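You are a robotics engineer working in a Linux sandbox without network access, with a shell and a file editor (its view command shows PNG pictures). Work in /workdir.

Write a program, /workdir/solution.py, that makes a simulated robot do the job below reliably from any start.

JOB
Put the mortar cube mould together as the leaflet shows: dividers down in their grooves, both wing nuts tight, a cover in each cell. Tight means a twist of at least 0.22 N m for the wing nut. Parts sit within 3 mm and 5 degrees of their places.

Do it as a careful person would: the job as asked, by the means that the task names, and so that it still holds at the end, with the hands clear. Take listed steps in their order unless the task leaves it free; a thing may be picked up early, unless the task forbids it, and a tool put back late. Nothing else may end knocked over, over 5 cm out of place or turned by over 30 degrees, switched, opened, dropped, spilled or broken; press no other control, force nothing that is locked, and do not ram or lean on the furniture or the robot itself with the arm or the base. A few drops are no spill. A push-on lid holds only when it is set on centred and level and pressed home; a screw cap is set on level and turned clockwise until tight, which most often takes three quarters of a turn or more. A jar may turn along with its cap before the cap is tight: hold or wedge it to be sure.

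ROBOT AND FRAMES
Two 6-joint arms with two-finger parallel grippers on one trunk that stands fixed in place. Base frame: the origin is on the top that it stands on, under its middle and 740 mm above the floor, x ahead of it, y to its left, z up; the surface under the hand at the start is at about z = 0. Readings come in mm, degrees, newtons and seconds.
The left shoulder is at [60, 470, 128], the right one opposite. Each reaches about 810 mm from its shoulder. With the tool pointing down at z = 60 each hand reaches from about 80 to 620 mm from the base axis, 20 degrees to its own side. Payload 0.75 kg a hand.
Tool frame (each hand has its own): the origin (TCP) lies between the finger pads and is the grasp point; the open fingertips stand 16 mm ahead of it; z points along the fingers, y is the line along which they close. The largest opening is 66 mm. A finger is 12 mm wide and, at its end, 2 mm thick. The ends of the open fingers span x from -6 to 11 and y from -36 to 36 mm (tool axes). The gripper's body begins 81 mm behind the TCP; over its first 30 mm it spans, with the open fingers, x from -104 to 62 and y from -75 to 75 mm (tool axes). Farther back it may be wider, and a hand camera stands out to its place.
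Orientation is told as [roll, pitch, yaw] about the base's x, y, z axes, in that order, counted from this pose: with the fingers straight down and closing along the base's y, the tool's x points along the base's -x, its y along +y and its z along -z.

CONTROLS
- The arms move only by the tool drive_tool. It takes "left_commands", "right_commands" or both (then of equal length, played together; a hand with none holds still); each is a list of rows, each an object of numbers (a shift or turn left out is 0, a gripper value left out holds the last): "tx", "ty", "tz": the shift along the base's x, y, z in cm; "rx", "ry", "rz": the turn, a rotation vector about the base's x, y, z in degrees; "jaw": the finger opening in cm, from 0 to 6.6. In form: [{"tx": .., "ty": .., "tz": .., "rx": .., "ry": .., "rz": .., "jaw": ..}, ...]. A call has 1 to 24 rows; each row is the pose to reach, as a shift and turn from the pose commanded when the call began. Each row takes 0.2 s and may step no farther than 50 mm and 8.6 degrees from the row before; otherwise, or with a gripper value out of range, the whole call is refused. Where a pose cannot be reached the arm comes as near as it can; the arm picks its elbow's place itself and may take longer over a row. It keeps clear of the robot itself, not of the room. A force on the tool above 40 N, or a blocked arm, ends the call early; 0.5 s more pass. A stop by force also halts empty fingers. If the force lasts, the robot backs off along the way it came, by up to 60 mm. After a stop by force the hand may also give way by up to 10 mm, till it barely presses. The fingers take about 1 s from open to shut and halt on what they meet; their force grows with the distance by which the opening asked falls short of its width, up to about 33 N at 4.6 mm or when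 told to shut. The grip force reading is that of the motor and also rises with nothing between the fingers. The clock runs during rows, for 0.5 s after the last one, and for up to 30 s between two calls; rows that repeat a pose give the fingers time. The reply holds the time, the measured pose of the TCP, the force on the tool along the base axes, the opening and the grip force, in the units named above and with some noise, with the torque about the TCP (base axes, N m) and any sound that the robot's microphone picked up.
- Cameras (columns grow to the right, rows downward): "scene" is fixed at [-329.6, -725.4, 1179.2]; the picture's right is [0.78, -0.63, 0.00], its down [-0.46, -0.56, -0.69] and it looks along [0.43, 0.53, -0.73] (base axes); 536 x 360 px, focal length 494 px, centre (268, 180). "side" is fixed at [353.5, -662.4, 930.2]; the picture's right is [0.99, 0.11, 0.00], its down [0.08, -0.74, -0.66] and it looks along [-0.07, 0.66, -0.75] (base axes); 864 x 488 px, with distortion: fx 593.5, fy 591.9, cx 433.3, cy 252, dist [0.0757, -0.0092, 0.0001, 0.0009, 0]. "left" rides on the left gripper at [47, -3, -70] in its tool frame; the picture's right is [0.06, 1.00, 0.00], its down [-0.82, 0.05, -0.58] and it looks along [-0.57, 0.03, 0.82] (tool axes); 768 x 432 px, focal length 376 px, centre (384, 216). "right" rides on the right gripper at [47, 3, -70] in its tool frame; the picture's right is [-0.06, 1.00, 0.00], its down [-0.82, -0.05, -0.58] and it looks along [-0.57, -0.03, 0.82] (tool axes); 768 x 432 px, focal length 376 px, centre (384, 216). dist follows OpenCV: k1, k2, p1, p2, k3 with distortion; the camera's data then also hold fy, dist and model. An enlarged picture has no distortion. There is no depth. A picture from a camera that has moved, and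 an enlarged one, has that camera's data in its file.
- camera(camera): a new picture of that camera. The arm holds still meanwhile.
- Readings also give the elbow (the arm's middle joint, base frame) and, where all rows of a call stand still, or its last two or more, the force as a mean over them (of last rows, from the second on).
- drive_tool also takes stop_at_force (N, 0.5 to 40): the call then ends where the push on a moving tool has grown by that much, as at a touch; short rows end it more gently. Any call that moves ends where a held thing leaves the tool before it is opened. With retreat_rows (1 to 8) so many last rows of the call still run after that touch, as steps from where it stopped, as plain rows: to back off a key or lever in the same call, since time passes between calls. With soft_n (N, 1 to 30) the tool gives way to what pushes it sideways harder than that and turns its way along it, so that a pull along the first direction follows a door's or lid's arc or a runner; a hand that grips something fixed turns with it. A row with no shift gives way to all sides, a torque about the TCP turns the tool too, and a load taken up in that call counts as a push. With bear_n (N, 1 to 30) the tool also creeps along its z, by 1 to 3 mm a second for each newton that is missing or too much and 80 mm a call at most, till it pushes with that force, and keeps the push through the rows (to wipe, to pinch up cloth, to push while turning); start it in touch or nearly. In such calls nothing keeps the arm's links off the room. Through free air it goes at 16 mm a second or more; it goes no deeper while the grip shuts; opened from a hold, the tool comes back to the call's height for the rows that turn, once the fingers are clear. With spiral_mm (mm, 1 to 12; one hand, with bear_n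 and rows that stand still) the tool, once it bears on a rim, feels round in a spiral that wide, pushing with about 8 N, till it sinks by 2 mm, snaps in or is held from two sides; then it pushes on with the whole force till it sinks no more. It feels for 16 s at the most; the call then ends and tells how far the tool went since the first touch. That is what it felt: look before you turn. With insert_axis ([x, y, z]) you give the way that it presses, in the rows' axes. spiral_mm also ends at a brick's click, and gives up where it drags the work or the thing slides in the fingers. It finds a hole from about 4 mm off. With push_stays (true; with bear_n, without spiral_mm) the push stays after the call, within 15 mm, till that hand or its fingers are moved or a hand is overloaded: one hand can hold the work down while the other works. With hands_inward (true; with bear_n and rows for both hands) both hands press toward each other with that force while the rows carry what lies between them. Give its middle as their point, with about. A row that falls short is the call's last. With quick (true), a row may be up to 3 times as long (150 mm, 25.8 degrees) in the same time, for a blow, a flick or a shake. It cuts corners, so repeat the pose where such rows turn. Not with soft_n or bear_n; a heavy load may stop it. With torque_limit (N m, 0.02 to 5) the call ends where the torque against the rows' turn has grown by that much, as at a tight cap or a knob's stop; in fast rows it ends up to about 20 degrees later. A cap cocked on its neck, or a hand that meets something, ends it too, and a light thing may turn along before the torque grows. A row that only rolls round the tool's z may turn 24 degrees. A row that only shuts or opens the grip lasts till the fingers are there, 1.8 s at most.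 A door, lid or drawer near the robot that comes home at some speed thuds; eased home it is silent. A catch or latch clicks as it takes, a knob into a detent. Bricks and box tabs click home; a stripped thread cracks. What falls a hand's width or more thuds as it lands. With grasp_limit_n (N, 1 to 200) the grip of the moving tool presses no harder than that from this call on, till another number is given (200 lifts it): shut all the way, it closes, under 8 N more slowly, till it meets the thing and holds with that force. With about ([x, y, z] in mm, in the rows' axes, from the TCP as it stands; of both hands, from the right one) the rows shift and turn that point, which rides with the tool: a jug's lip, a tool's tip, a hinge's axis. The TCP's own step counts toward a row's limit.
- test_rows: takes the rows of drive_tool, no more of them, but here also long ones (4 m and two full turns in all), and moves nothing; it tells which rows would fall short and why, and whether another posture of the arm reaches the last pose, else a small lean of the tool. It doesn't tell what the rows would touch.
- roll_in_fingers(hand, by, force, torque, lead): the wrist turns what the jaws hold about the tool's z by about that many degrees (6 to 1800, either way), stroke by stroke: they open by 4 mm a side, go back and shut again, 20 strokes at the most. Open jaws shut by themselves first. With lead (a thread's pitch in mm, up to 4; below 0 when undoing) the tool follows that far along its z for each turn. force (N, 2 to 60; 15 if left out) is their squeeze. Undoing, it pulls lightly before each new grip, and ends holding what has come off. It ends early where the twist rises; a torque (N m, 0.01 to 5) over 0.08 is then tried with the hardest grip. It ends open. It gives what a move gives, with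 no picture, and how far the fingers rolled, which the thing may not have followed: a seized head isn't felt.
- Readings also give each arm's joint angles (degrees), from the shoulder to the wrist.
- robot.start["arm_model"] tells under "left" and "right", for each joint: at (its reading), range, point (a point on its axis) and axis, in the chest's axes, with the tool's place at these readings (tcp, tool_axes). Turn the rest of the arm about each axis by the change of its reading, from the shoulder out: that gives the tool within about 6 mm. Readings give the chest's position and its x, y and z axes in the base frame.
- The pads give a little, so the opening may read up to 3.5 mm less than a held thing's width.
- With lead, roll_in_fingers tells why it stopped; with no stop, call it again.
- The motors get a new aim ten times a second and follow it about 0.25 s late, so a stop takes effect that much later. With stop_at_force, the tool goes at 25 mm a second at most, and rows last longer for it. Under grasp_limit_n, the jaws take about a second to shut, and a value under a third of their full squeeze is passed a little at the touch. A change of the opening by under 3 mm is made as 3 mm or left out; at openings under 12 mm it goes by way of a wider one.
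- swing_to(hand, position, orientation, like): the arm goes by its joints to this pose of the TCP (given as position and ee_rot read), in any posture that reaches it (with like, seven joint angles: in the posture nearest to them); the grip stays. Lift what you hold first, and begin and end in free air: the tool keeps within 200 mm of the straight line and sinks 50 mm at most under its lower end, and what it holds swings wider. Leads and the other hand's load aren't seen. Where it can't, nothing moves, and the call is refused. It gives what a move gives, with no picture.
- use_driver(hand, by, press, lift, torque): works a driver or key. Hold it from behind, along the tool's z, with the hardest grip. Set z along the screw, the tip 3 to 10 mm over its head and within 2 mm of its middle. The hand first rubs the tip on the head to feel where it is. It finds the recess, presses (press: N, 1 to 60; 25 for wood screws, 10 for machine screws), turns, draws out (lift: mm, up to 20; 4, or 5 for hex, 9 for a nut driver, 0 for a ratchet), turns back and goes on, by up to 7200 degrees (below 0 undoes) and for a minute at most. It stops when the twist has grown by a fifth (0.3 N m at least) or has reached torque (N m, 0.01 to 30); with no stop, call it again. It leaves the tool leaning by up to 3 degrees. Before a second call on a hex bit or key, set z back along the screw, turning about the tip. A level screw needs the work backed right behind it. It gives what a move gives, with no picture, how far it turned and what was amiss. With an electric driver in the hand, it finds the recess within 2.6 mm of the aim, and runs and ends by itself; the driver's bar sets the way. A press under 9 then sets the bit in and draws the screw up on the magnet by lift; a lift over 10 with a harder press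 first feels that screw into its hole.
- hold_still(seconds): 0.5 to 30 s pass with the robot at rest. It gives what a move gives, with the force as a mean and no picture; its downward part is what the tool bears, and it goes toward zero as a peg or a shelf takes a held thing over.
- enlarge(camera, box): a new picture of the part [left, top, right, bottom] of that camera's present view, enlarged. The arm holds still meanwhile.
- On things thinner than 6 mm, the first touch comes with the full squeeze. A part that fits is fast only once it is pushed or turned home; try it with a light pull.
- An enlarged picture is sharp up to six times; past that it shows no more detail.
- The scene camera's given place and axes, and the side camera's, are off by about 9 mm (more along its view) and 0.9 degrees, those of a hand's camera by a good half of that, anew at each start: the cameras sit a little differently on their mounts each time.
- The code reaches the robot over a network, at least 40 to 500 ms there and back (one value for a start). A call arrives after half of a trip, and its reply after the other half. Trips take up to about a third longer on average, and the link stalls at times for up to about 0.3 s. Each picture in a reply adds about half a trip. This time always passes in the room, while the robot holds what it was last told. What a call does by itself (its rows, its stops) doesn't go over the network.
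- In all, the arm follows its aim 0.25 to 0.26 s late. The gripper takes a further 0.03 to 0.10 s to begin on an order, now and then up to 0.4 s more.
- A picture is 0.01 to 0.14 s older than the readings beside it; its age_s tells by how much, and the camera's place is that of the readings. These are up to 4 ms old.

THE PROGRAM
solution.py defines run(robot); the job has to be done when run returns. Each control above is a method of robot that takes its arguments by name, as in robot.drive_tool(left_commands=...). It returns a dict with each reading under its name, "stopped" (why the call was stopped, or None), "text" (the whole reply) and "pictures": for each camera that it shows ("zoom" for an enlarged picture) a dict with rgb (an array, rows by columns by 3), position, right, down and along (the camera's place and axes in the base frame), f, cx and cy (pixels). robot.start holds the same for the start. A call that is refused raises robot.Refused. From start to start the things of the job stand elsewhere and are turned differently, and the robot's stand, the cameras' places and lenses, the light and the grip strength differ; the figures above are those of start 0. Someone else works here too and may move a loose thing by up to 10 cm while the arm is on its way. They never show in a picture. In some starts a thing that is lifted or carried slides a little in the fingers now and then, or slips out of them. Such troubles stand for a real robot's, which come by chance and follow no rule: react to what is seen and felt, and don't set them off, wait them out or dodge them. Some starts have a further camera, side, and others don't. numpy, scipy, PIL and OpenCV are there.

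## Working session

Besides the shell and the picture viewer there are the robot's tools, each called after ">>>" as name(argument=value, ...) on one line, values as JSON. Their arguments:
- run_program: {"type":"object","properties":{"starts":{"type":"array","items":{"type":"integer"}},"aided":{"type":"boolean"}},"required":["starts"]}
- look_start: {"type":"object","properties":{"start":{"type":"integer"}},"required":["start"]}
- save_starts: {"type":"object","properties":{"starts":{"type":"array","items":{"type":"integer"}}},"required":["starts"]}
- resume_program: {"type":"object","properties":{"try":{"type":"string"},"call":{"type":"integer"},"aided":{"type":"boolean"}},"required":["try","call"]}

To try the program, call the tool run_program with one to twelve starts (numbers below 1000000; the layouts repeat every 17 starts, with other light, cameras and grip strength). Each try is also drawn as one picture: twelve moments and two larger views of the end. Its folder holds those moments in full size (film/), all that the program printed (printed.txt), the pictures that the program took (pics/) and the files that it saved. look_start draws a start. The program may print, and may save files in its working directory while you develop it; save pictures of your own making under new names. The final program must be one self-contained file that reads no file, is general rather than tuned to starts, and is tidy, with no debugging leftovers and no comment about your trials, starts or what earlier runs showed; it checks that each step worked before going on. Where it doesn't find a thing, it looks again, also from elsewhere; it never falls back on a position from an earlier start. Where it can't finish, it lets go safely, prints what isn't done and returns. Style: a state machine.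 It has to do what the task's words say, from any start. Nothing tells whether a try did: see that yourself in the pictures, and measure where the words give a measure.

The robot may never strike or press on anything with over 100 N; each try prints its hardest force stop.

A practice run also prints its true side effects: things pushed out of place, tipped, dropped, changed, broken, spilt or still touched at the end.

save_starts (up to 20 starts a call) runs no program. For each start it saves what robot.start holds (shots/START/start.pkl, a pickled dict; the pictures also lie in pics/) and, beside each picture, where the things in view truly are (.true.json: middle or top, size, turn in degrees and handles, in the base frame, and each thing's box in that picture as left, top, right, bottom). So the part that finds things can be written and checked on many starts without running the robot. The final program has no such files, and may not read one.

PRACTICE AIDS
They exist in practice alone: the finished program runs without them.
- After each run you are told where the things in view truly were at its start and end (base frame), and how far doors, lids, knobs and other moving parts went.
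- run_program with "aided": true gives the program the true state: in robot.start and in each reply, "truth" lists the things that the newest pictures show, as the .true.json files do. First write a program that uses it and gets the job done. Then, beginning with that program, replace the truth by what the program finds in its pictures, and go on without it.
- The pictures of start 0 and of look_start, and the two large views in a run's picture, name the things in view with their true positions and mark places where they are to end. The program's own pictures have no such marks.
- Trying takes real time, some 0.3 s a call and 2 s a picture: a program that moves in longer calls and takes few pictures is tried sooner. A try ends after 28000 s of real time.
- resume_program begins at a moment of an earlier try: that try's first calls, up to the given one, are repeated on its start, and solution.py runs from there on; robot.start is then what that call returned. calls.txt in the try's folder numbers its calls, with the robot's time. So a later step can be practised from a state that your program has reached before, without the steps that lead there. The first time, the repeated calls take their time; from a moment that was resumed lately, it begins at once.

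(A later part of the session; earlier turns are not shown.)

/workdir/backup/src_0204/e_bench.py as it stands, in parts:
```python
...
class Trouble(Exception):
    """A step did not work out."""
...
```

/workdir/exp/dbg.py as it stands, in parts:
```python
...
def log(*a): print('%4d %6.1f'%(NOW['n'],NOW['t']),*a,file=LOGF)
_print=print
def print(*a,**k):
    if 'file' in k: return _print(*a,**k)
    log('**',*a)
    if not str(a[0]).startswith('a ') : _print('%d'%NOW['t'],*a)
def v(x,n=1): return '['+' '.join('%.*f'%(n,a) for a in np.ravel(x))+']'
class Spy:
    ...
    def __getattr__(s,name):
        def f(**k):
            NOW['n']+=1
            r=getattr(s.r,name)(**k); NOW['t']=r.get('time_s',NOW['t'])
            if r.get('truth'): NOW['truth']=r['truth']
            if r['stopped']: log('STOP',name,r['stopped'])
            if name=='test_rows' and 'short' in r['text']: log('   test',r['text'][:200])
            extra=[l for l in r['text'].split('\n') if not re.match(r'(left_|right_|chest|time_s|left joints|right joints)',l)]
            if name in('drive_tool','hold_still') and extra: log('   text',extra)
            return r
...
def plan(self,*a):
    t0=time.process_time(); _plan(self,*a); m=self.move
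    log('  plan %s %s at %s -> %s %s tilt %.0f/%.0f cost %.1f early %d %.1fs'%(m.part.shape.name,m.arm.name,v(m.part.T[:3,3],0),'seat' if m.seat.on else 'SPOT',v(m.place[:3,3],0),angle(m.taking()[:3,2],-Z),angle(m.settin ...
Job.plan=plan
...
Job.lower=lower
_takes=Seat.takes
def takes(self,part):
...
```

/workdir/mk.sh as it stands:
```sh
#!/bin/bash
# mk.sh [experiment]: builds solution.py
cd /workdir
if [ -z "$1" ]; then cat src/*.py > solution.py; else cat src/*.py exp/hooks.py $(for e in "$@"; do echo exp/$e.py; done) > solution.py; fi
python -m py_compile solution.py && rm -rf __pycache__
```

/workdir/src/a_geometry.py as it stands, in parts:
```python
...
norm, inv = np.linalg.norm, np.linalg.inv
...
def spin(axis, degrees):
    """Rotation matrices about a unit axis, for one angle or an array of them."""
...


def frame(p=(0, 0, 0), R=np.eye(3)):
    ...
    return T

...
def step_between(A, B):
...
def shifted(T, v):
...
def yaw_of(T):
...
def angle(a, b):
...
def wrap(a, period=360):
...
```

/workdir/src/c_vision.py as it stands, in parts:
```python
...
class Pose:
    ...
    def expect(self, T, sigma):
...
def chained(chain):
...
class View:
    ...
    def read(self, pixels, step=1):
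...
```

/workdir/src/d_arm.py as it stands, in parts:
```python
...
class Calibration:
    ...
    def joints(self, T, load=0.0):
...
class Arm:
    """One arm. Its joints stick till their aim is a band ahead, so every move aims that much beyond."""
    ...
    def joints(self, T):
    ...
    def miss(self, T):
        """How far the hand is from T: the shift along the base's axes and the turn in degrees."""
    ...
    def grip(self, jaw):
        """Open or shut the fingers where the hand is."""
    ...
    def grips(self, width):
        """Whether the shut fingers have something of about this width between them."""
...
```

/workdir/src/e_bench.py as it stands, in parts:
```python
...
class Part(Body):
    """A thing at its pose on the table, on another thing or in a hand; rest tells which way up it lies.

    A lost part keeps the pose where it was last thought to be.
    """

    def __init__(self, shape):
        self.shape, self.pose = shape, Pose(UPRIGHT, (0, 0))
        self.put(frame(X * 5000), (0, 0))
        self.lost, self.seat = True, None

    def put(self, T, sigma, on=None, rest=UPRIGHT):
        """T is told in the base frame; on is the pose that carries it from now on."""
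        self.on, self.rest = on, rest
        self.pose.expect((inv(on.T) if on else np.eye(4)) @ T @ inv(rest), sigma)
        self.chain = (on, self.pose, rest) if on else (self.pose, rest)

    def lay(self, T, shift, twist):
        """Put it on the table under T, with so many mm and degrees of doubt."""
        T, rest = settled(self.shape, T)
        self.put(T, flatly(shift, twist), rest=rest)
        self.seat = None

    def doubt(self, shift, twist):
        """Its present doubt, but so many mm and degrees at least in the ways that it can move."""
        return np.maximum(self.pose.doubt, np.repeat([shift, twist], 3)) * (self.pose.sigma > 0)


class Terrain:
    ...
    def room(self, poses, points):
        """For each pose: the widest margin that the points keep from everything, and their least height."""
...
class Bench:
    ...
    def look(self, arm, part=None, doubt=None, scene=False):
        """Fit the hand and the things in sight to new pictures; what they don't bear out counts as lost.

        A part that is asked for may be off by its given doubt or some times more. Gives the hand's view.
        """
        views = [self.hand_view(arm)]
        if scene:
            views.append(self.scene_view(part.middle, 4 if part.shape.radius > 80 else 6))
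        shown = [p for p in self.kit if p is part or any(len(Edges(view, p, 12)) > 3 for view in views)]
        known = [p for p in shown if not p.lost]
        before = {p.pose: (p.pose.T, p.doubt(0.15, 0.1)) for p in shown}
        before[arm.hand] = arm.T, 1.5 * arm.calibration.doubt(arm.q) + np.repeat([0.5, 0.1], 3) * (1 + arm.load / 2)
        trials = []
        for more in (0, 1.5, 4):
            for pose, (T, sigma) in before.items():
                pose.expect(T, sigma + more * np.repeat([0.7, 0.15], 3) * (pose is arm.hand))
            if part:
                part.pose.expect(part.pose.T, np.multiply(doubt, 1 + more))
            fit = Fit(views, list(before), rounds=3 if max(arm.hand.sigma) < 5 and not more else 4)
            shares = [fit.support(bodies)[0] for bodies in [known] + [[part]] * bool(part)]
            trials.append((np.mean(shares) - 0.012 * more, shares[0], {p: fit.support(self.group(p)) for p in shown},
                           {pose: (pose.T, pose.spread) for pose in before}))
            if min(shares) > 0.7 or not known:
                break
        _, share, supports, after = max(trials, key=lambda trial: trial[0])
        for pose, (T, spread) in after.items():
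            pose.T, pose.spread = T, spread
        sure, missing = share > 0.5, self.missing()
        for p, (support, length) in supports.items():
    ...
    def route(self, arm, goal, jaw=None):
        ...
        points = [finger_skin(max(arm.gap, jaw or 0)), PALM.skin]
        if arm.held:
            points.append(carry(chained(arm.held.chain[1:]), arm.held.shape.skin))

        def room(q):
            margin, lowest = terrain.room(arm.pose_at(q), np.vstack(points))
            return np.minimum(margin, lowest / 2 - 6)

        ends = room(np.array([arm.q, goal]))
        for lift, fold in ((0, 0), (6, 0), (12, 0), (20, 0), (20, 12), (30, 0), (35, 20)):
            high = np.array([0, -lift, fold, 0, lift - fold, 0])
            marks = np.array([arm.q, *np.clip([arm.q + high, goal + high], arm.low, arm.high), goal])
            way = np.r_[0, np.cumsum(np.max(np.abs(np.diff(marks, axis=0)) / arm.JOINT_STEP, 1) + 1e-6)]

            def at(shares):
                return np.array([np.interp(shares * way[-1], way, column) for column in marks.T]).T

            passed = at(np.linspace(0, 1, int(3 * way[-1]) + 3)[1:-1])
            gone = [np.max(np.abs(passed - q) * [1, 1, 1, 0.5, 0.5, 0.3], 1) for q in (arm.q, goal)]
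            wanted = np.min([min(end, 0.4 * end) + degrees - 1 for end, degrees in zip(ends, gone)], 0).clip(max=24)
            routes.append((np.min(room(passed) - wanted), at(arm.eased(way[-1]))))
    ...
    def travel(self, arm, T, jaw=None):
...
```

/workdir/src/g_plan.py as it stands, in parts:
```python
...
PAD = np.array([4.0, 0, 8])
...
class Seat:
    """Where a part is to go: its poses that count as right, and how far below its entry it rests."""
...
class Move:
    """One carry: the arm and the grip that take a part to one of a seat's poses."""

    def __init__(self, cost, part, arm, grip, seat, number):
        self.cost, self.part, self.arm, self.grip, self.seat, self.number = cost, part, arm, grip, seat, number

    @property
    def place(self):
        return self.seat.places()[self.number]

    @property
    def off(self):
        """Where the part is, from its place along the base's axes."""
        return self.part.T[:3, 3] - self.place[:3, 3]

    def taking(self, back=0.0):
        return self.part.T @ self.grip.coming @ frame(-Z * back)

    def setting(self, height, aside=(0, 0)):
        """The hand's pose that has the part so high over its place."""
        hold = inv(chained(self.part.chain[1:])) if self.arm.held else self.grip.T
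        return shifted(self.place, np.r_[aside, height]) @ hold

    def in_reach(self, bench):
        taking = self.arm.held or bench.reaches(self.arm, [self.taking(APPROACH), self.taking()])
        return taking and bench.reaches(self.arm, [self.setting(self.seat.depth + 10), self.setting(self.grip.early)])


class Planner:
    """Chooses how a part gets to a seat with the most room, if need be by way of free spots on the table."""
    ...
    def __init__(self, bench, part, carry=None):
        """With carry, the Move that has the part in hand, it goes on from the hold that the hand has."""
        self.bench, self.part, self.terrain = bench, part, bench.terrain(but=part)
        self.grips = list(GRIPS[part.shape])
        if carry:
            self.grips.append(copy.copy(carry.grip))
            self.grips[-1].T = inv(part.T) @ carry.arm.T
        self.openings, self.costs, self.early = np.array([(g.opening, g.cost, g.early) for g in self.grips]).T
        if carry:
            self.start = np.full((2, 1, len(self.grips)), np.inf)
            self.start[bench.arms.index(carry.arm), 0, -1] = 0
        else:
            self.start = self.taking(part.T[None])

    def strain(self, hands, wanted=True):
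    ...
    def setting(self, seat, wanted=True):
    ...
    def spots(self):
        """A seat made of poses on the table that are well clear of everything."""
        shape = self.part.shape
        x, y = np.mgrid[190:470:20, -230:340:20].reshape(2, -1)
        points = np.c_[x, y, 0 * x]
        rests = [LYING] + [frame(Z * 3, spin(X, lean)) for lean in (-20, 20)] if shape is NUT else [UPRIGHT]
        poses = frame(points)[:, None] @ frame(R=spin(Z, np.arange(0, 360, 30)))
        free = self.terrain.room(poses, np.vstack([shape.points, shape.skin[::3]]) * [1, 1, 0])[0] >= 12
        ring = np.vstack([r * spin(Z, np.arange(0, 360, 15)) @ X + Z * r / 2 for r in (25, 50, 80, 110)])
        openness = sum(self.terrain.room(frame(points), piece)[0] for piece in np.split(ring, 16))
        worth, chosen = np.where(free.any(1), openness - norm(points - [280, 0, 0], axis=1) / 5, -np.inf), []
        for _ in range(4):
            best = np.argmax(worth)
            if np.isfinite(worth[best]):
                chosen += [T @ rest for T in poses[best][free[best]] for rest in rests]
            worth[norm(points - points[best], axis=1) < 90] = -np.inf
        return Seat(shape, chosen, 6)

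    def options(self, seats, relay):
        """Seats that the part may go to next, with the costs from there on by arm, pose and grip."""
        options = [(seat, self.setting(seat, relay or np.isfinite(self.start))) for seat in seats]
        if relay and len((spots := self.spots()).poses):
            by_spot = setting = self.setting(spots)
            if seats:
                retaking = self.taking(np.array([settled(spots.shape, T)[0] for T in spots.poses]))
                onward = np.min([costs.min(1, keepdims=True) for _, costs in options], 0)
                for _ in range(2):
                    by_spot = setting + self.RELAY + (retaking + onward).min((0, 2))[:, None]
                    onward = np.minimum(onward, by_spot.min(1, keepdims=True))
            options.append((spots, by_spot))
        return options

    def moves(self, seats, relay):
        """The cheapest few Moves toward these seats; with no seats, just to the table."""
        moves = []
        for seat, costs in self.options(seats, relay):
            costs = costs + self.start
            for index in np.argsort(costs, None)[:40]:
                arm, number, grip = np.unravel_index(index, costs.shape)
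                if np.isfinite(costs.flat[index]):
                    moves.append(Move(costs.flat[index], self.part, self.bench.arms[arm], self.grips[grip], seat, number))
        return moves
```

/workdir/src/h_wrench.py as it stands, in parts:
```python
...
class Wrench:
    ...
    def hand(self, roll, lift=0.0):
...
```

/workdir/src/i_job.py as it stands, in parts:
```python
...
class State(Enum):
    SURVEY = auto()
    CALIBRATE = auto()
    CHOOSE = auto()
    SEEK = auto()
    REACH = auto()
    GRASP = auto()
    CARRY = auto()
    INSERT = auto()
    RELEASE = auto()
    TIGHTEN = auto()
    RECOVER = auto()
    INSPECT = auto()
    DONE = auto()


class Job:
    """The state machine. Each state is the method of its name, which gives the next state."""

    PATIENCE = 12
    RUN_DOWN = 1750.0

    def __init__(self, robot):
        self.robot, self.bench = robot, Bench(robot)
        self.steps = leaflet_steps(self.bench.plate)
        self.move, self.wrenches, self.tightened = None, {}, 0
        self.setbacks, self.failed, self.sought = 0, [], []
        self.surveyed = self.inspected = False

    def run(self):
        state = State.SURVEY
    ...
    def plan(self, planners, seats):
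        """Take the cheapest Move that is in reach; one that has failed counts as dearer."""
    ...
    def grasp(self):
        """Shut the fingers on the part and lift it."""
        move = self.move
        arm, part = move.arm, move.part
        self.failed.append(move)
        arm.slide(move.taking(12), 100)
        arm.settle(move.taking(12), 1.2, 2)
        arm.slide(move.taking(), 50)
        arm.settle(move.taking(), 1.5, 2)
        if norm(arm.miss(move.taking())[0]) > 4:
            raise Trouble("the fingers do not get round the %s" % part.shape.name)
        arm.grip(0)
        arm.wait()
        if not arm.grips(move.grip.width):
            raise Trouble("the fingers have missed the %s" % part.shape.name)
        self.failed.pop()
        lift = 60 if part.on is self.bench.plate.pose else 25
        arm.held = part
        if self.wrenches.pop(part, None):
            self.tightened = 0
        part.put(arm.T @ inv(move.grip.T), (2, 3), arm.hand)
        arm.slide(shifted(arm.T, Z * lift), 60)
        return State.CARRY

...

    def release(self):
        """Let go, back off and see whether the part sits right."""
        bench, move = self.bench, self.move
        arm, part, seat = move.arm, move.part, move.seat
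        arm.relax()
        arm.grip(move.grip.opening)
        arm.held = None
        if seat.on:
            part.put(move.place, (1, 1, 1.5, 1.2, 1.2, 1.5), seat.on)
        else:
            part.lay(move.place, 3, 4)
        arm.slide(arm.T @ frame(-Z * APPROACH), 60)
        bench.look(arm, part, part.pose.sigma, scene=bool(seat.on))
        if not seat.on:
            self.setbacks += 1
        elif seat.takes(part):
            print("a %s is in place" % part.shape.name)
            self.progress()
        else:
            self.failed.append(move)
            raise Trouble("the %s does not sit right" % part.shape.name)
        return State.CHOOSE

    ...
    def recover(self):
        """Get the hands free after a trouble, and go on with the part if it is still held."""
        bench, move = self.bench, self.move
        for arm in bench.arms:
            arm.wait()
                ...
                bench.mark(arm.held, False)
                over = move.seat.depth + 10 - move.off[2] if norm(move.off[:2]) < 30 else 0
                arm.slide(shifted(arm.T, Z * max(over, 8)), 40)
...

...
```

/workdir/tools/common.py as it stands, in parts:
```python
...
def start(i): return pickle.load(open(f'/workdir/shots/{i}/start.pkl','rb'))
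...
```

```bash
cd /workdir && grep -n "\.rest\b" src/*.py; python - <<'EOF'
def sub(f,a,b):
    s=open(f).read(); assert s.count(a)==1,(f,a,s.count(a)); open(f,'w').write(s.replace(a,b))
# route near stretch
sub('src/e_bench.py','''        ends = room(np.array([arm.q, goal]))
        for lift, fold in ((0, 0), (6, 0), (12, 0), (20, 0), (20, 12), (30, 0), (35, 20)):
            high = np.array([0, -lift, fold, 0, lift - fold, 0])
            marks = np.array([arm.q, *np.clip([arm.q + high, goal + high], arm.low, arm.high), goal])
''','''        def climb(q, lift, fold):
            """Up from q; a stretched arm moves its shoulder and its elbow one at a time."""
            flex = max(55 - q[2], 0)
            steps = (lift + flex / 2, 0) if flex else (0, 0), (lift + flex / 2, flex) if flex else (0, 0), (lift + flex / 2, flex + fold)
            return np.clip([q + [0, -up, bend, 0, up - bend, 0] for up, bend in steps], np.minimum(q, arm.low), np.maximum(q, arm.high))

        ends = room(np.array([arm.q, goal]))
        for lift, fold in ((0, 0), (6, 0), (12, 0), (20, 0), (20, 12), (30, 0), (35, 20)):
            marks = np.array([arm.q, *climb(arm.q, lift, fold), *climb(goal, lift, fold)[::-1], goal])
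''')
sub('src/e_bench.py','''            steps = (lift + flex / 2, 0) if flex else (0, 0), (lift + flex / 2, flex) if flex else (0, 0), (lift + flex / 2, flex + fold)
            return np.clip([q + [0, -up, bend, 0, up - bend, 0] for up, bend in steps], np.minimum(q, arm.low), np.maximum(q, arm.high))
''','''            up, bends = lift + flex / 2, (0, flex, flex + fold) if flex else (fold,)
            return np.clip([q + [0, -up, bend, 0, up - bend, 0] for bend in bends], np.minimum(q, arm.low), arm.high)
''')
# hold
sub('src/e_bench.py','''        self.on, self.rest = on, rest
''','''        self.on = on
''')
sub('src/e_bench.py','''    """A thing at its pose on the table, on another thing or in a hand; rest tells which way up it lies.
''','''    """A thing at its pose on the table, on another thing or in a hand.
''')
sub('src/e_bench.py','''        """T is told in the base frame; on is the pose that carries it from now on."""
''','''        """T is told in the base frame; on carries it from now on, and sigma is told for T before the step rest."""
''')
sub('src/e_bench.py','''        for more in (0, 1.5, 4):
            for pose, (T, sigma) in before.items():
                pose.expect(T, sigma + more * np.repeat([0.7, 0.15], 3) * (pose is arm.hand))
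            if part:
                part.pose.expect(part.pose.T, np.multiply(doubt, 1 + more))
''','''        for more, swing in [(0, 0), (1.5, 0), (4, 0)] + [(2, a) for a in (15, -15, 32, -32, 50, -50) if arm.held]:
            for pose, (T, sigma) in before.items():
                pose.expect(T, sigma + more * np.repeat([0.7, 0.15], 3) * (pose is arm.hand))
            if part:
                part.pose.expect(part.pose.T @ frame(R=spin(Y, swing)), np.multiply(doubt, 1 + more))
''')
sub('src/e_bench.py','''trials.append((np.mean(shares) - 0.012 * more, shares[0]''','''trials.append((np.mean(shares) - 0.012 * more - 0.001 * abs(swing), shares[0]''')
sub('src/e_bench.py','''        A part that is asked for may be off by its given doubt or some times more. Gives the hand's view.
''','''        A part that is asked for may be off by its given doubt or some times more, and a held one
        may have swung round between the pads. Gives the hand's view.
''')
sub('src/g_plan.py','''        hold = inv(chained(self.part.chain[1:])) if self.arm.held else self.grip.T
        return shifted(self.place, np.r_[aside, height]) @ hold
''','''        return shifted(self.place, np.r_[aside, height]) @ (self.hold if self.arm.held and self.seat.on else self.grip.T)
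''')
sub('src/g_plan.py','''    def taking(self, back=0.0):
''','''    @property
    def hold(self):
        """The hand's pose in the part's frame."""
        return inv(self.part.T) @ self.arm.hand.T

    def taking(self, back=0.0):
''')
sub('src/g_plan.py','''        """With carry, the Move that has the part in hand, it goes on from the hold that the hand has."""
''','''        """With carry, the Move that has the part in hand, it goes on from the hold that the hand has.

        Pressing the part on the table swings it between the pads, so there the like grips will do too.
        """
''')
sub('src/g_plan.py','''            self.grips[-1].T = inv(part.T) @ carry.arm.T
''','''            self.grips[-1].T = carry.hold
''')
sub('src/g_plan.py','''            self.start = np.full((2, 1, len(self.grips)), np.inf)
            self.start[bench.arms.index(carry.arm), 0, -1] = 0
        else:
            self.start = self.taking(part.T[None])
''','''            off = np.array([step_between(carry.hold @ frame(PAD), g.T @ frame(PAD)) for g in self.grips])
            like = (norm(off[:, :3], axis=1) < 15) & (norm(off[:, [3, 5]], axis=1) < 15) & (np.abs(off[:, 4]) < 45)
            self.start = np.full((2, 1, len(self.grips)), np.inf)
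            self.start[bench.arms.index(carry.arm), 0, like] = 4 + np.abs(off[like, 4]) / 10
            self.exact = np.where(np.arange(len(self.grips)) == len(self.grips) - 1, self.start - 4, np.inf)
        else:
            self.start = self.exact = self.taking(part.T[None])
''')
sub('src/g_plan.py','''relay or np.isfinite(self.start)))''','''relay or np.isfinite(self.exact)))''')
sub('src/g_plan.py','''            costs = costs + self.start
''','''            costs = costs + (self.exact if seat.on else np.minimum(self.exact, self.start))
''')
sub('src/g_plan.py','''        return Seat(shape, chosen, 6)
''','''        return Seat(shape, chosen, 6 + shape.radius / 4)
''')
s=open('src/i_job.py').read()
a=s.index('        part.put(arm.T @ inv(move.grip.T), (2, 3), arm.hand)'); b=s.index('    def release(self):')
s=s[:a]+'''        part.put(arm.T @ inv(move.grip.T), 2 * self.HOLD_DOUBT, arm.hand, inv(move.grip.T @ frame(PAD)))
        arm.slide(shifted(arm.T, Z * lift), 60)
        return State.CARRY

    def watch(self, planned=True):
        """See how the part sits in the hand; it has to sit much as the Move was planned for."""
        move = self.move
        doubt = np.maximum(move.part.pose.doubt, self.HOLD_DOUBT * (1 if planned else 2))
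        self.bench.look(move.arm, move.part, doubt, scene=True)
        if move.part.lost or not move.arm.grips(move.grip.width):
            raise Trouble("the %s is not seen in the hand" % move.part.shape.name)
        off = step_between(move.grip.T, move.hold)
        if planned and max(norm(off[:3]), norm(off[3:])) > 8:
            raise Trouble("the %s has slid in the fingers" % move.part.shape.name)

    def carry(self):
        """Plan anew from the hold that the hand has got, and bring the part over its place."""
        bench = self.bench
        self.watch(planned=False)
        down = self.setbacks >= self.PATIENCE or sum(old.part is self.move.part for old in self.failed) % 3 == 2
        self.plan([Planner(bench, self.move.part, self.move)], [] if down else self.open_seats)
        move = self.move
        bench.travel(move.arm, move.setting(move.seat.depth + 12))
        self.watch(planned=bool(move.seat.on))
        return State.INSERT if move.seat.on else State.SET_DOWN

    def set_down(self):
        """Stand the part on the table, to take it anew from there."""
        move = self.move
        move.arm.slide(move.setting(-3), 25, relax=False, free=False)
        return State.RELEASE

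    def insert(self):
        """Lower the part into its seat, and feel round where it stays up."""
        move = self.move
        for aside in 1.2 * np.array([(0, 0), (0, 0), (1, 0), (-1, 0), (0, 1), (0, -1)]):
            self.line_up(aside)
            if self.lower(aside):
                return State.RELEASE
        self.failed.append(move)
        raise Trouble("the %s does not go down" % move.part.shape.name)

    def line_up(self, aside):
        """Bring the part just over its seat. The joints are most exact in small steps that go on the same way."""
        move = self.move
        for within in (0.9, 1.0, 1.2, 1.5):
            for height in (11, 7.5, 4.5, 2):
                move.arm.slide(move.setting(move.seat.depth + height, aside), 30, relax=False)
                if height == 7.5:
                    self.watch()
            twist = np.radians(wrap(yaw_of(move.part.T) - yaw_of(move.place))) * move.part.shape.radius
            if np.hypot(norm(move.off[:2] - aside), twist) < within:
                return

    def lower(self, aside):
        """Go down by stages for as long as the part follows. True when it is seen to be home."""
        move = self.move
        home = move.grip.early
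        for height in [*np.arange(move.seat.depth - 7, home + 2, -16), home - 4, home - 6]:
            move.arm.slide(move.setting(height, aside), 20, relax=False, free=False)
            self.watch()
            if move.off[2] > max(height, home) + 4.5 or angle(move.part.T[:3, 2], Z) > 5:
                return False
            if height < home and move.off[2] < home + 2:
                return True
        return False

'''+s[b:]
s=s.replace('''    CARRY = auto()
''','''    CARRY = auto()
    SET_DOWN = auto()
''').replace('''    RUN_DOWN = 1750.0
''','''    RUN_DOWN = 1750.0
    HOLD_DOUBT = np.array([1, 0.7, 1, 1.2, 2, 1.2])
''').replace("over = move.seat.depth + 10 - move.off[2]","over = move.seat.depth + 12 - move.off[2]")
open('src/i_job.py','w').write(s)
sub('src/g_plan.py','self.setting(self.seat.depth + 10)','self.setting(self.seat.depth + 12)')
sub('exp/dbg.py',"""    if not str(a[0]).startswith('a ') : _print('%d'%NOW['t'],*a)""","""    NOW['said']=NOW.get('said',0)+(not str(a[0]).startswith('a '))
    if not str(a[0]).startswith('a ') and (NOW['said']<6 or str(a[0])[:3] in('The','Not')): _print('%d'%NOW['t'],str(a[0])[:60])""")
sub('exp/dbg.py',"""            if name in('drive_tool','hold_still') and extra: log('   text',extra)""","""            extra=[l for l in extra if not l.startswith('stop')]
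            if name in('drive_tool','hold_still') and extra: log('   text',extra)""")
sub('exp/dbg.py',"""_takes=Seat.takes""","""_slide=Arm.slide
def slide(self,T,*a,**k):
    q0,g=self.q,self.joints(T); _slide(self,T,*a,**k)
    if NOW['state']=='insert': log('     slide',v(-self.miss(T)[0]),'dq',v(g-q0,2),'err',v(self.q-g,2),'F',v(self.force,0),'' if k.get('free',True) else 'push')
Arm.slide=slide
_takes=Seat.takes""")
sub('exp/dbg.py',"""tilt %.0f/%.0f cost %.1f early %d %.1fs'%(""","""tilt %.0f/%.0f q3 %.0f/%.0f cost %.1f early %d %.1fs'%(""")
sub('exp/dbg.py',"""angle(m.setting(0)[:3,2],-Z),m.cost""","""angle(m.setting(0)[:3,2],-Z),m.arm.joints(m.taking())[2],m.arm.joints(m.setting(0))[2],m.cost""")
EOF
./mk.sh dbg
```

```text
src/e_bench.py:18:        self.on, self.rest = on, rest
```

>>> run_program(starts=[52,55,57,62], aided=true)

```text
start 52: the program ran to its end; ended at 1765 s after 1066 calls; force stops 3, the hardest at 40 N; side effects: none; picture: runs/030_start52/film.png
truly, at the start (base frame, mm): mould plate middle [369.0, 120.0, 49.0], turned -86.0 degrees; mould wall middle [531.0, 373.0, 25.0], turned 4.0 degrees; mould wall middle [511.0, -5.0, 25.0], turned 92.0 degrees; divider middle [370.0, 424.0, 31.0], turned -101.0 degrees; divider middle [363.0, 389.0, 31.0], turned -101.0 degrees; divider middle [356.0, 354.0, 31.0], turned -101.0 degrees; divider middle [349.0, 318.0, 31.0], turned -101.0 degrees; filling collar middle [392.0, -194.0, 10.0], turned 3.0 degrees; spacer middle [376.0, -92.0, 10.0], turned 32.0 degrees; spacer middle [268.0, -266.0, 10.0], turned -82.0 degrees; cell cover middle [359.0, 523.0, 20.0], turned 94.0 degrees; cell cover middle [209.0, 281.0, 20.0], turned 94.0 degrees; cell cover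 middle [467.0, 533.0, 20.0], turned 17.0 degrees; wing nut middle [254.0, -29.0, 9.0], turned 92.0 degrees; wing nut middle [252.0, 167.0, 9.0], turned 74.0 degrees; pier brick middle [438.0, -359.0, 17.0], turned 93.0 degrees
truly, at the end (base frame, mm): mould plate middle [369.0, 120.0, 49.0], turned -86.0 degrees; mould wall middle [401.0, 122.0, 39.0], turned -85.0 degrees; mould wall middle [337.0, 117.0, 39.0], turned 95.0 degrees; divider middle [363.0, 203.0, 39.0], turned 94.0 degrees; divider middle [376.0, 36.0, 39.0], turned -86.0 degrees; divider middle [372.0, 92.0, 39.0], turned -86.0 degrees; divider middle [367.0, 148.0, 39.0], turned -86.0 degrees; filling collar middle [369.0, 121.0, 74.0], turned 94.0 degrees; spacer middle [379.0, -5.0, 80.0], turned 14.0 degrees; spacer middle [359.0, 245.0, 80.0], turned 74.0 degrees; cell cover middle [370.0, 120.0, 78.0], turned 4.0 degrees; cell cover middle [365.0, 176.0, 78.0], turned 94.0 degrees; cell cover middle [373.0, 63.0, 78.0], turned -176.0 degrees; wing nut middle [379.0, -5.0, 102.0], turned -15.0 degrees; wing nut middle [359.0, 246.0, 102.0], turned -180.0 degrees; keystone middle [474.0, -780.0, 36.0], turned -95.0 degrees
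224 carry: the left hand was stopped: stopped in row 4 (left han
229 carry: the left hand was stopped: stopped in row 4 (left han
235 carry: the left hand was stopped: stopped in row 5 (left han
1764 The mould is together.

start 55: the program ran to its end; ended at 1649 s after 1005 calls; force stops 0; side effects: none; picture: runs/030_start55/film.png
truly, at the start (base frame, mm): mould plate middle [352.0, 124.0, 49.0], turned -94.0 degrees; mould wall middle [457.0, 232.0, 25.0], turned 96.0 degrees; mould wall middle [477.0, -16.0, 25.0], turned 78.0 degrees; divider middle [285.0, 439.0, 31.0], turned -107.0 degrees; divider middle [274.0, 404.0, 31.0], turned -107.0 degrees; divider middle [264.0, 370.0, 31.0], turned -107.0 degrees; divider middle [253.0, 336.0, 31.0], turned -107.0 degrees; filling collar middle [407.0, -195.0, 10.0], turned 9.0 degrees; spacer middle [225.0, 178.0, 10.0], turned 157.0 degrees; spacer middle [132.0, -141.0, 10.0], turned 23.0 degrees; cell cover middle [589.0, 396.0, 20.0], turned 163.0 degrees; cell cover middle [85.0, 191.0, 20.0], turned 125.0 degrees; cell cover middle [464.0, 473.0, 20.0], turned -90.0 degrees; wing nut middle [336.0, -78.0, 9.0], turned -112.0 degrees; wing nut middle [205.0, -16.0, 9.0], turned 116.0 degrees; pier brick middle [438.0, -359.0, 17.0], turned 93.0 degrees
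truly, at the end (base frame, mm): mould plate middle [352.0, 124.0, 49.0], turned -94.0 degrees; mould wall middle [384.0, 122.0, 39.0], turned -94.0 degrees; mould wall middle [320.0, 126.0, 39.0], turned 86.0 degrees; divider middle [350.0, 96.0, 39.0], turned -94.0 degrees; divider middle [346.0, 40.0, 39.0], turned -94.0 degrees; divider middle [358.0, 207.0, 39.0], turned -94.0 degrees; divider middle [354.0, 151.0, 39.0], turned -94.0 degrees; filling collar middle [352.0, 125.0, 74.0], turned 86.0 degrees; spacer middle [361.0, 250.0, 80.0], turned -26.0 degrees; spacer middle [342.0, -1.0, 80.0], turned -41.0 degrees; cell cover middle [355.0, 179.0, 78.0], turned -4.0 degrees; cell cover middle [347.0, 67.0, 78.0], turned 176.0 degrees; cell cover middle [353.0, 124.0, 78.0], turned 86.0 degrees; wing nut middle [342.0, -1.0, 102.0], turned -176.0 degrees; wing nut middle [361.0, 250.0, 102.0], turned 169.0 degrees; keystone middle [474.0, -780.0, 36.0], turned -95.0 degrees
772 reach: the wing nut is not where it was
786 reach: the wing nut has moved a little
810 carry: the right hand was stopped: stopped in row 15 (right 
1162 tighten: the fingers came down on a wing
1648 The mould is together.

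start 57: the program ran to its end; ended at 1716 s after 976 calls; force stops 1, the hardest at 40 N; side effects: none; picture: runs/030_start57/film.png
truly, at the start (base frame, mm): mould plate middle [333.0, 138.0, 49.0], turned -82.0 degrees; mould wall middle [435.0, 120.0, 25.0], turned -93.0 degrees; mould wall middle [499.0, 3.0, 25.0], turned 100.0 degrees; divider middle [307.0, 457.0, 31.0], turned -89.0 degrees; divider middle [308.0, 421.0, 31.0], turned -89.0 degrees; divider middle [309.0, 385.0, 31.0], turned -89.0 degrees; divider middle [309.0, 349.0, 31.0], turned -89.0 degrees; filling collar middle [366.0, -220.0, 10.0], turned -165.0 degrees; spacer middle [127.0, 29.0, 10.0], turned -107.0 degrees; spacer middle [400.0, -81.0, 10.0], turned -84.0 degrees; cell cover middle [314.0, 528.0, 20.0], turned 18.0 degrees; cell cover middle [524.0, 395.0, 20.0], turned 111.0 degrees; cell cover middle [110.0, 251.0, 20.0], turned 159.0 degrees; wing nut middle [212.0, 80.0, 9.0], turned -55.0 degrees; wing nut middle [272.0, -60.0, 9.0], turned 21.0 degrees; pier brick middle [438.0, -359.0, 17.0], turned 93.0 degrees
truly, at the end (base frame, mm): mould plate middle [333.0, 138.0, 49.0], turned -82.0 degrees; mould wall middle [365.0, 142.0, 39.0], turned -82.0 degrees; mould wall middle [301.0, 133.0, 39.0], turned 98.0 degrees; divider middle [345.0, 54.0, 39.0], turned -82.0 degrees; divider middle [322.0, 221.0, 39.0], turned 98.0 degrees; divider middle [338.0, 109.0, 39.0], turned -82.0 degrees; divider middle [330.0, 165.0, 39.0], turned -82.0 degrees; filling collar middle [333.0, 138.0, 74.0], turned -82.0 degrees; spacer middle [316.0, 262.0, 80.0], turned -129.0 degrees; spacer middle [351.0, 13.0, 80.0], turned -136.0 degrees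; cell cover middle [342.0, 81.0, 78.0], turned -172.0 degrees; cell cover middle [332.0, 138.0, 78.0], turned 8.0 degrees; cell cover middle [326.0, 193.0, 78.0], turned -172.0 degrees; wing nut middle [315.0, 262.0, 102.0], turned 165.0 degrees; wing nut middle [350.0, 13.0, 102.0], turned -11.0 degrees; keystone middle [474.0, -780.0, 36.0], turned -95.0 degrees
223 carry: the left hand was stopped: stopped in row 5 (left han
1715 The mould is together.

start 62: the program ran to its end; ended at 624 s after 482 calls; force stops 13, the hardest at 40 N; side effects: none; picture: runs/030_start62/film.png
truly, at the start (base frame, mm): mould plate middle [324.0, 127.0, 49.0], turned -91.0 degrees; mould wall middle [496.0, 126.0, 25.0], turned -87.0 degrees; mould wall middle [319.0, -285.0, 25.0], turned 4.0 degrees; divider middle [271.0, 463.0, 31.0], turned -117.0 degrees; divider middle [255.0, 431.0, 31.0], turned -117.0 degrees; divider middle [238.0, 399.0, 31.0], turned -117.0 degrees; divider middle [222.0, 367.0, 31.0], turned -117.0 degrees; filling collar middle [365.0, -198.0, 10.0], turned 4.0 degrees; spacer middle [421.0, 183.0, 10.0], turned -98.0 degrees; spacer middle [149.0, -2.0, 10.0], turned -8.0 degrees; cell cover middle [598.0, 472.0, 20.0], turned 84.0 degrees; cell cover middle [402.0, 325.0, 20.0], turned 156.0 degrees; cell cover middle [200.0, 271.0, 20.0], turned -36.0 degrees; wing nut middle [176.0, 144.0, 9.0], turned -39.0 degrees; wing nut middle [208.0, -24.0, 9.0], turned 55.0 degrees; pier brick middle [438.0, -359.0, 17.0], turned 93.0 degrees
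truly, at the end (base frame, mm): mould plate middle [319.0, 123.0, 49.0], turned -89.0 degrees; mould wall middle [352.0, 124.0, 39.0], turned -89.0 degrees; mould wall middle [288.0, 123.0, 39.0], turned 91.0 degrees; divider middle [320.0, 151.0, 39.0], turned -89.0 degrees; divider middle [321.0, 95.0, 39.0], turned -89.0 degrees; divider middle [322.0, 39.0, 39.0], turned -88.0 degrees; divider middle [318.0, 207.0, 39.0], turned 91.0 degrees; filling collar middle [306.0, 123.0, 74.0], turned 86.0 degrees; spacer middle [421.0, 183.0, 10.0], turned -98.0 degrees; spacer middle [149.0, -2.0, 10.0], turned -8.0 degrees; cell cover middle [598.0, 472.0, 20.0], turned 84.0 degrees; cell cover middle [402.0, 325.0, 20.0], turned 156.0 degrees; cell cover middle [200.0, 271.0, 20.0], turned -36.0 degrees; wing nut middle [176.0, 144.0, 9.0], turned -39.0 degrees; wing nut middle [208.0, -24.0, 9.0], turned 55.0 degrees; keystone middle [474.0, -780.0, 36.0], turned -95.0 degrees
507 insert: the collar has slid in the fingers
516 carry: the right hand was stopped: stopped in row 3 (right h
522 carry: the right hand was stopped: stopped in row 4 (right h
529 carry: the right hand was stopped: stopped in row 5 (right h
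533 carry: no way is found to take a collar to its place
623 Not done: collar, spacer, spacer, wing nut, wing nut, cover,
```

```bash
cd /workdir/runs && awk '$2>470 && $2<536' 030_start62/log.txt | cut -c1-235
```

```text
 344  470.9      slide [0.9 0.4 -0.6] dq [0.08 -0.09 1.10 0.70 -1.11 -0.59] err [-0.04 0.02 0.14 -0.02 -0.35 0.07] F [12 27 1] 
 345  471.9      slide [0.1 0.6 1.4] dq [0.04 0.02 0.47 0.10 -0.27 -0.24] err [-0.04 -0.14 0.11 0.25 -0.28 -0.16] F [6 13 2] 
 347  471.9   look#118 x1 r hand [0.2 -0.0 0.2 0.1 -0.1 0.0] sup [0.84 3235.47] 0.5s | collar [-0.1 0.0 0.1 -0.1 0.0 -0.0] sup [0.89 654.48] gap 3.5 truth [324.0, 127.0, 116.0] yaw 89.0 tilt 1 (me [333 145 116] 90)
 348  473.7      slide [1.3 -0.5 -0.4] dq [0.02 0.05 0.63 -0.12 -0.43 -0.04] err [-0.02 0.02 0.01 -0.38 -0.06 0.07] F [2 4 5] 
 349  474.9      slide [-1.3 -0.0 2.4] dq [0.02 0.02 0.40 0.44 -0.38 -0.19] err [-0.03 0.01 -0.47 0.44 0.69 -0.07] F [1 5 -0] 
 350  476.2      slide [0.3 0.5 0.9] dq [0.04 -0.12 -1.04 -0.66 0.89 0.50] err [-0.01 0.19 -0.52 -0.02 0.34 -0.28] F [-1 -1 -8] 
 351  477.2      slide [0.4 -0.4 -2.6] dq [0.01 -0.15 1.12 0.10 -0.96 0.11] err [0.03 0.02 0.41 -0.24 -0.39 0.31] F [11 26 -0] 
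 353  477.2   look#120 x1 r hand [-0.0 0.2 -0.1 -0.0 0.0 0.0] sup [0.84 3203.70] 0.5s | collar [0.0 0.0 0.1 -0.0 0.1 0.0] sup [0.89 648.29] gap 3.5 truth [324.0, 125.0, 112.0] yaw 89.0 tilt 1 (me [334 143 112] 89)
 354  479.0      slide [-0.8 -0.8 -1.1] dq [-0.02 0.07 -0.03 0.31 0.01 -0.47] err [-0.00 -0.09 0.33 0.14 0.00 0.08] F [-9 -21 -5] 
 355  480.1      slide [0.2 -1.1 -0.6] dq [0.00 0.13 0.08 -0.08 -0.44 -0.20] err [-0.01 0.01 -0.02 -0.21 0.31 -0.05] F [-1 -4 3] 
 356  481.9      slide [0.6 0.1 -0.5] dq [0.02 -0.12 -1.49 -0.00 1.27 0.49] err [0.03 -0.02 0.14 -0.27 -0.27 0.28] F [6 15 -4] 
 357  482.9      slide [0.5 -0.9 -2.4] dq [-0.04 0.06 0.47 0.35 -0.35 -0.45] err [-0.01 -0.08 0.56 -0.18 -0.39 -0.09] F [2 4 4] 
 359  482.9   look#122 x1 r hand [-0.1 -0.4 0.1 -0.1 0.0 -0.0] sup [0.85 3208.36] 0.5s | collar [-0.0 0.0 -0.0 -0.1 -0.0 -0.0] sup [0.90 640.92] gap 3.5 truth [324.0, 125.0, 112.0] yaw 89.0 tilt 1 (me [333 143 112] 89)
 360  484.7      slide [-1.1 0.3 2.5] dq [-0.06 0.28 -0.37 0.39 0.12 -0.10] err [0.09 -0.14 -0.19 0.02 0.26 -0.27] F [-11 -22 -6] 
 361  485.8      slide [0.4 0.2 -0.2] dq [-0.09 0.18 0.60 0.04 -0.69 0.15] err [-0.07 -0.02 0.13 0.18 -0.21 -0.00] F [1 2 5] 
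 361  485.8   entry [0.1 -0.3 34.7 0.1 -0.2 -0.1]
 362  487.8      slide [0.3 0.9 0.7] dq [0.06 0.20 1.27 0.04 -1.32 -0.44] err [0.00 0.20 -0.48 -0.00 0.21 0.11] F [1 1 4] push
 364  487.8   look#124 x1 r hand [0.0 -0.1 0.0 -0.0 0.0 -0.0] sup [0.85 3425.38] 0.6s | collar [-0.3 0.0 -0.1 0.0 0.0 0.1] sup [0.88 659.31] gap 3.5 truth [324.0, 127.0, 100.0] yaw 89.0 tilt 1 (me [333 144 100] 89)
 365  491.1      slide [0.1 1.2 5.2] dq [0.00 0.42 2.37 0.31 -2.59 -0.84] err [-0.05 -0.17 -0.51 0.31 0.29 -0.89] F [-5 -11 8] push
 367  491.1   look#126 x1 r hand [0.1 -0.1 -0.1 -0.1 0.0 0.0] sup [0.81 3361.38] 0.5s | collar [0.1 -0.4 -0.8 -4.5 -0.4 -1.7] sup [0.71 749.52] gap 4.2 truth [323.0, 128.0, 93.0] yaw 89.0 tilt 5 (me [333 145 93] 89)
 367  491.1   lower False [1.0 -0.5 18.9 -5.2 -0.1 -0.1] F [-4.9 -10.8 7.8]
 368  494.4      slide [-0.2 0.6 0.9] dq [-1.56 1.51 -8.03 4.18 9.02 0.76] err [-0.01 0.15 -0.40 0.13 0.22 0.16] F [-12 -24 -5] 
 369  495.4      slide [-0.2 0.0 1.5] dq [0.00 -0.14 1.06 -0.03 -0.85 -0.40] err [0.01 0.13 -0.55 -0.04 0.56 -0.02] F [11 22 0] 
 371  495.4   look#128 x1 r hand [-0.0 0.5 -0.2 0.1 -0.1 0.0] sup [0.85 3557.47] 0.6s | collar [0.0 0.3 0.6 4.2 0.2 1.7] sup [0.91 686.32] gap 3.5 truth [324.0, 127.0, 113.0] yaw 90.0 tilt 6 (me [333 145 113] 90)
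 372  497.6      slide [1.1 -0.5 -4.3] dq [1.53 -2.29 4.88 -4.69 -5.08 1.23] err [-0.16 0.22 0.36 0.25 -0.35 -0.27] F [13 28 0] 
 373  498.6      slide [0.5 -0.3 -1.1] dq [0.16 -0.19 0.04 -0.18 -0.08 0.14] err [0.08 -0.03 0.22 -0.45 -0.24 0.21] F [13 27 -2] 
 373  498.6   entry [-0.4 -0.6 34.1 -0.3 0.1 -0.1]
 374  500.4      slide [-0.3 -0.4 1.0] dq [-0.09 0.22 1.17 0.69 -1.28 -0.67] err [0.01 -0.14 0.06 -0.04 0.10 0.07] F [2 4 4] push
 376  500.4   look#130 x1 r hand [-0.0 -0.4 0.3 0.0 0.0 -0.1] sup [0.85 3394.43] 0.6s | collar [-0.2 -0.0 -0.3 0.1 0.0 0.1] sup [0.87 661.06] gap 3.5 truth [323.0, 126.0, 101.0] yaw 89.0 tilt 1 (me [332 143 101] 90)
 377  503.7      slide [-0.4 0.1 3.4] dq [-0.01 0.73 1.87 0.26 -2.54 -0.75] err [0.01 -0.38 0.14 0.14 -0.08 0.09] F [2 3 6] push
 379  503.7   look#132 x1 r hand [0.1 -0.2 -0.0 -0.0 -0.0 0.1] sup [0.84 3173.22] 0.5s | collar [0.2 -0.0 -0.1 -0.3 -2.3 -0.4] sup [0.86 638.09] gap 3.5 truth [323.0, 127.0, 88.0] yaw 89.0 tilt 2 (me [332 144 88] 90)
 380  507.0      slide [-1.2 1.0 10.8] dq [-0.49 -0.40 4.87 2.85 -5.66 -2.93] err [0.12 -0.91 -0.15 0.07 0.25 -0.07] F [9 21 1] push
 382  507.0   look#134 x1 r hand [-0.1 0.5 -0.2 0.0 -0.0 -0.0] sup [0.85 3366.87] 0.5s | collar [0.2 -0.1 -0.4 -0.5 -5.5 -0.1] sup [0.87 676.72] gap 3.5 truth [323.0, 128.0, 82.0] yaw 89.0 tilt 5 (me [332 145 82] 89)
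 382  507.0 ** insert: the collar has slid in the fingers
 382  507.0 RECOVER
 385  512.9 CARRY
 387  512.9   look#136 x1 r hand [0.1 0.2 -0.4 -0.0 -0.1 0.0] sup [0.86 3383.22] 0.6s | collar [1.1 0.1 1.1 0.7 -8.0 0.6] sup [0.92 598.86] gap 3.5 truth [323.0, 132.0, 106.0] yaw 89.0 tilt 13 (me [332 149 106] 89)
 388  512.9   plan collar right at [332 147 96] -> SPOT [190 -170 0] tilt 27/40 q3 44/118 cost 15.2 early 0 0.8s
 389  516.1 STOP drive_tool stopped in row 3 (right hand): the force on the tool passed its limit at 40 N (the readings are from after the stop); the commanded pose is now the measured one
 389  516.1 ** carry: the right hand was stopped: stopped in row 3 (right hand): the force on the tool passed its limit at 40 N (the readings are from after the stop); the commanded pose is now the measured one
 389  516.1 RECOVER
 392  519.7 CARRY
 394  519.7   look#138 x1 r hand [-0.0 -0.5 0.3 -0.0 0.0 -0.1] sup [0.86 3357.15] 0.6s | collar [3.4 0.0 3.0 -0.2 2.1 0.3] sup [0.93 594.26] gap 3.5 truth [320.0, 131.0, 105.0] yaw 88.0 tilt 13 (me [329 148 105] 88)
 395  519.7   plan collar right at [329 146 96] -> SPOT [190 -170 0] tilt 28/40 q3 45/118 cost 15.0 early 0 0.8s
 396  522.9 STOP drive_tool stopped in row 4 (right hand): the force on the tool passed its limit at 40 N (the readings are from after the stop); the commanded pose is now the measured one
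 396  522.9 ** carry: the right hand was stopped: stopped in row 4 (right hand): the force on the tool passed its limit at 40 N (the readings are from after the stop); the commanded pose is now the measured one
 396  522.9 RECOVER
 399  526.8 CARRY
 401  526.8   look#140 x1 r hand [0.1 0.1 0.2 -0.0 -0.1 0.0] sup [0.85 3455.97] 0.5s | collar [4.1 -0.2 3.5 1.1 2.5 -1.1] sup [0.93 606.42] gap 3.5 truth [321.0, 130.0, 103.0] yaw 89.0 tilt 13 (me [331 147 103] 90)
 402  526.8   plan collar right at [330 145 94] -> seat [332 143 64] tilt 28/41 q3 46/75 cost 4.4 early 0 0.0s
 403  529.2 STOP drive_tool stopped in row 5 (right hand): the force on the tool passed its limit at 40 N (the readings are from after the stop); the commanded pose is now the measured one
 403  529.2 ** carry: the right hand was stopped: stopped in row 5 (right hand): the force on the tool passed its limit at 40 N (the readings are from after the stop); the commanded pose is now the measured one
 403  529.2 RECOVER
 406  533.9 CARRY
 408  533.9   look#142 x1 r hand [-0.1 0.0 -0.1 0.1 0.1 -0.0] sup [0.86 3287.01] 0.6s | collar [3.5 0.1 4.4 -0.0 -3.3 0.8] sup [0.95 554.45] gap 3.5 truth [319.0, 132.0, 112.0] yaw 88.0 tilt 17 (me [328 149 112] 89)
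 408  533.9 ** carry: no way is found to take a collar to its place
 408  533.9 RECOVER
```

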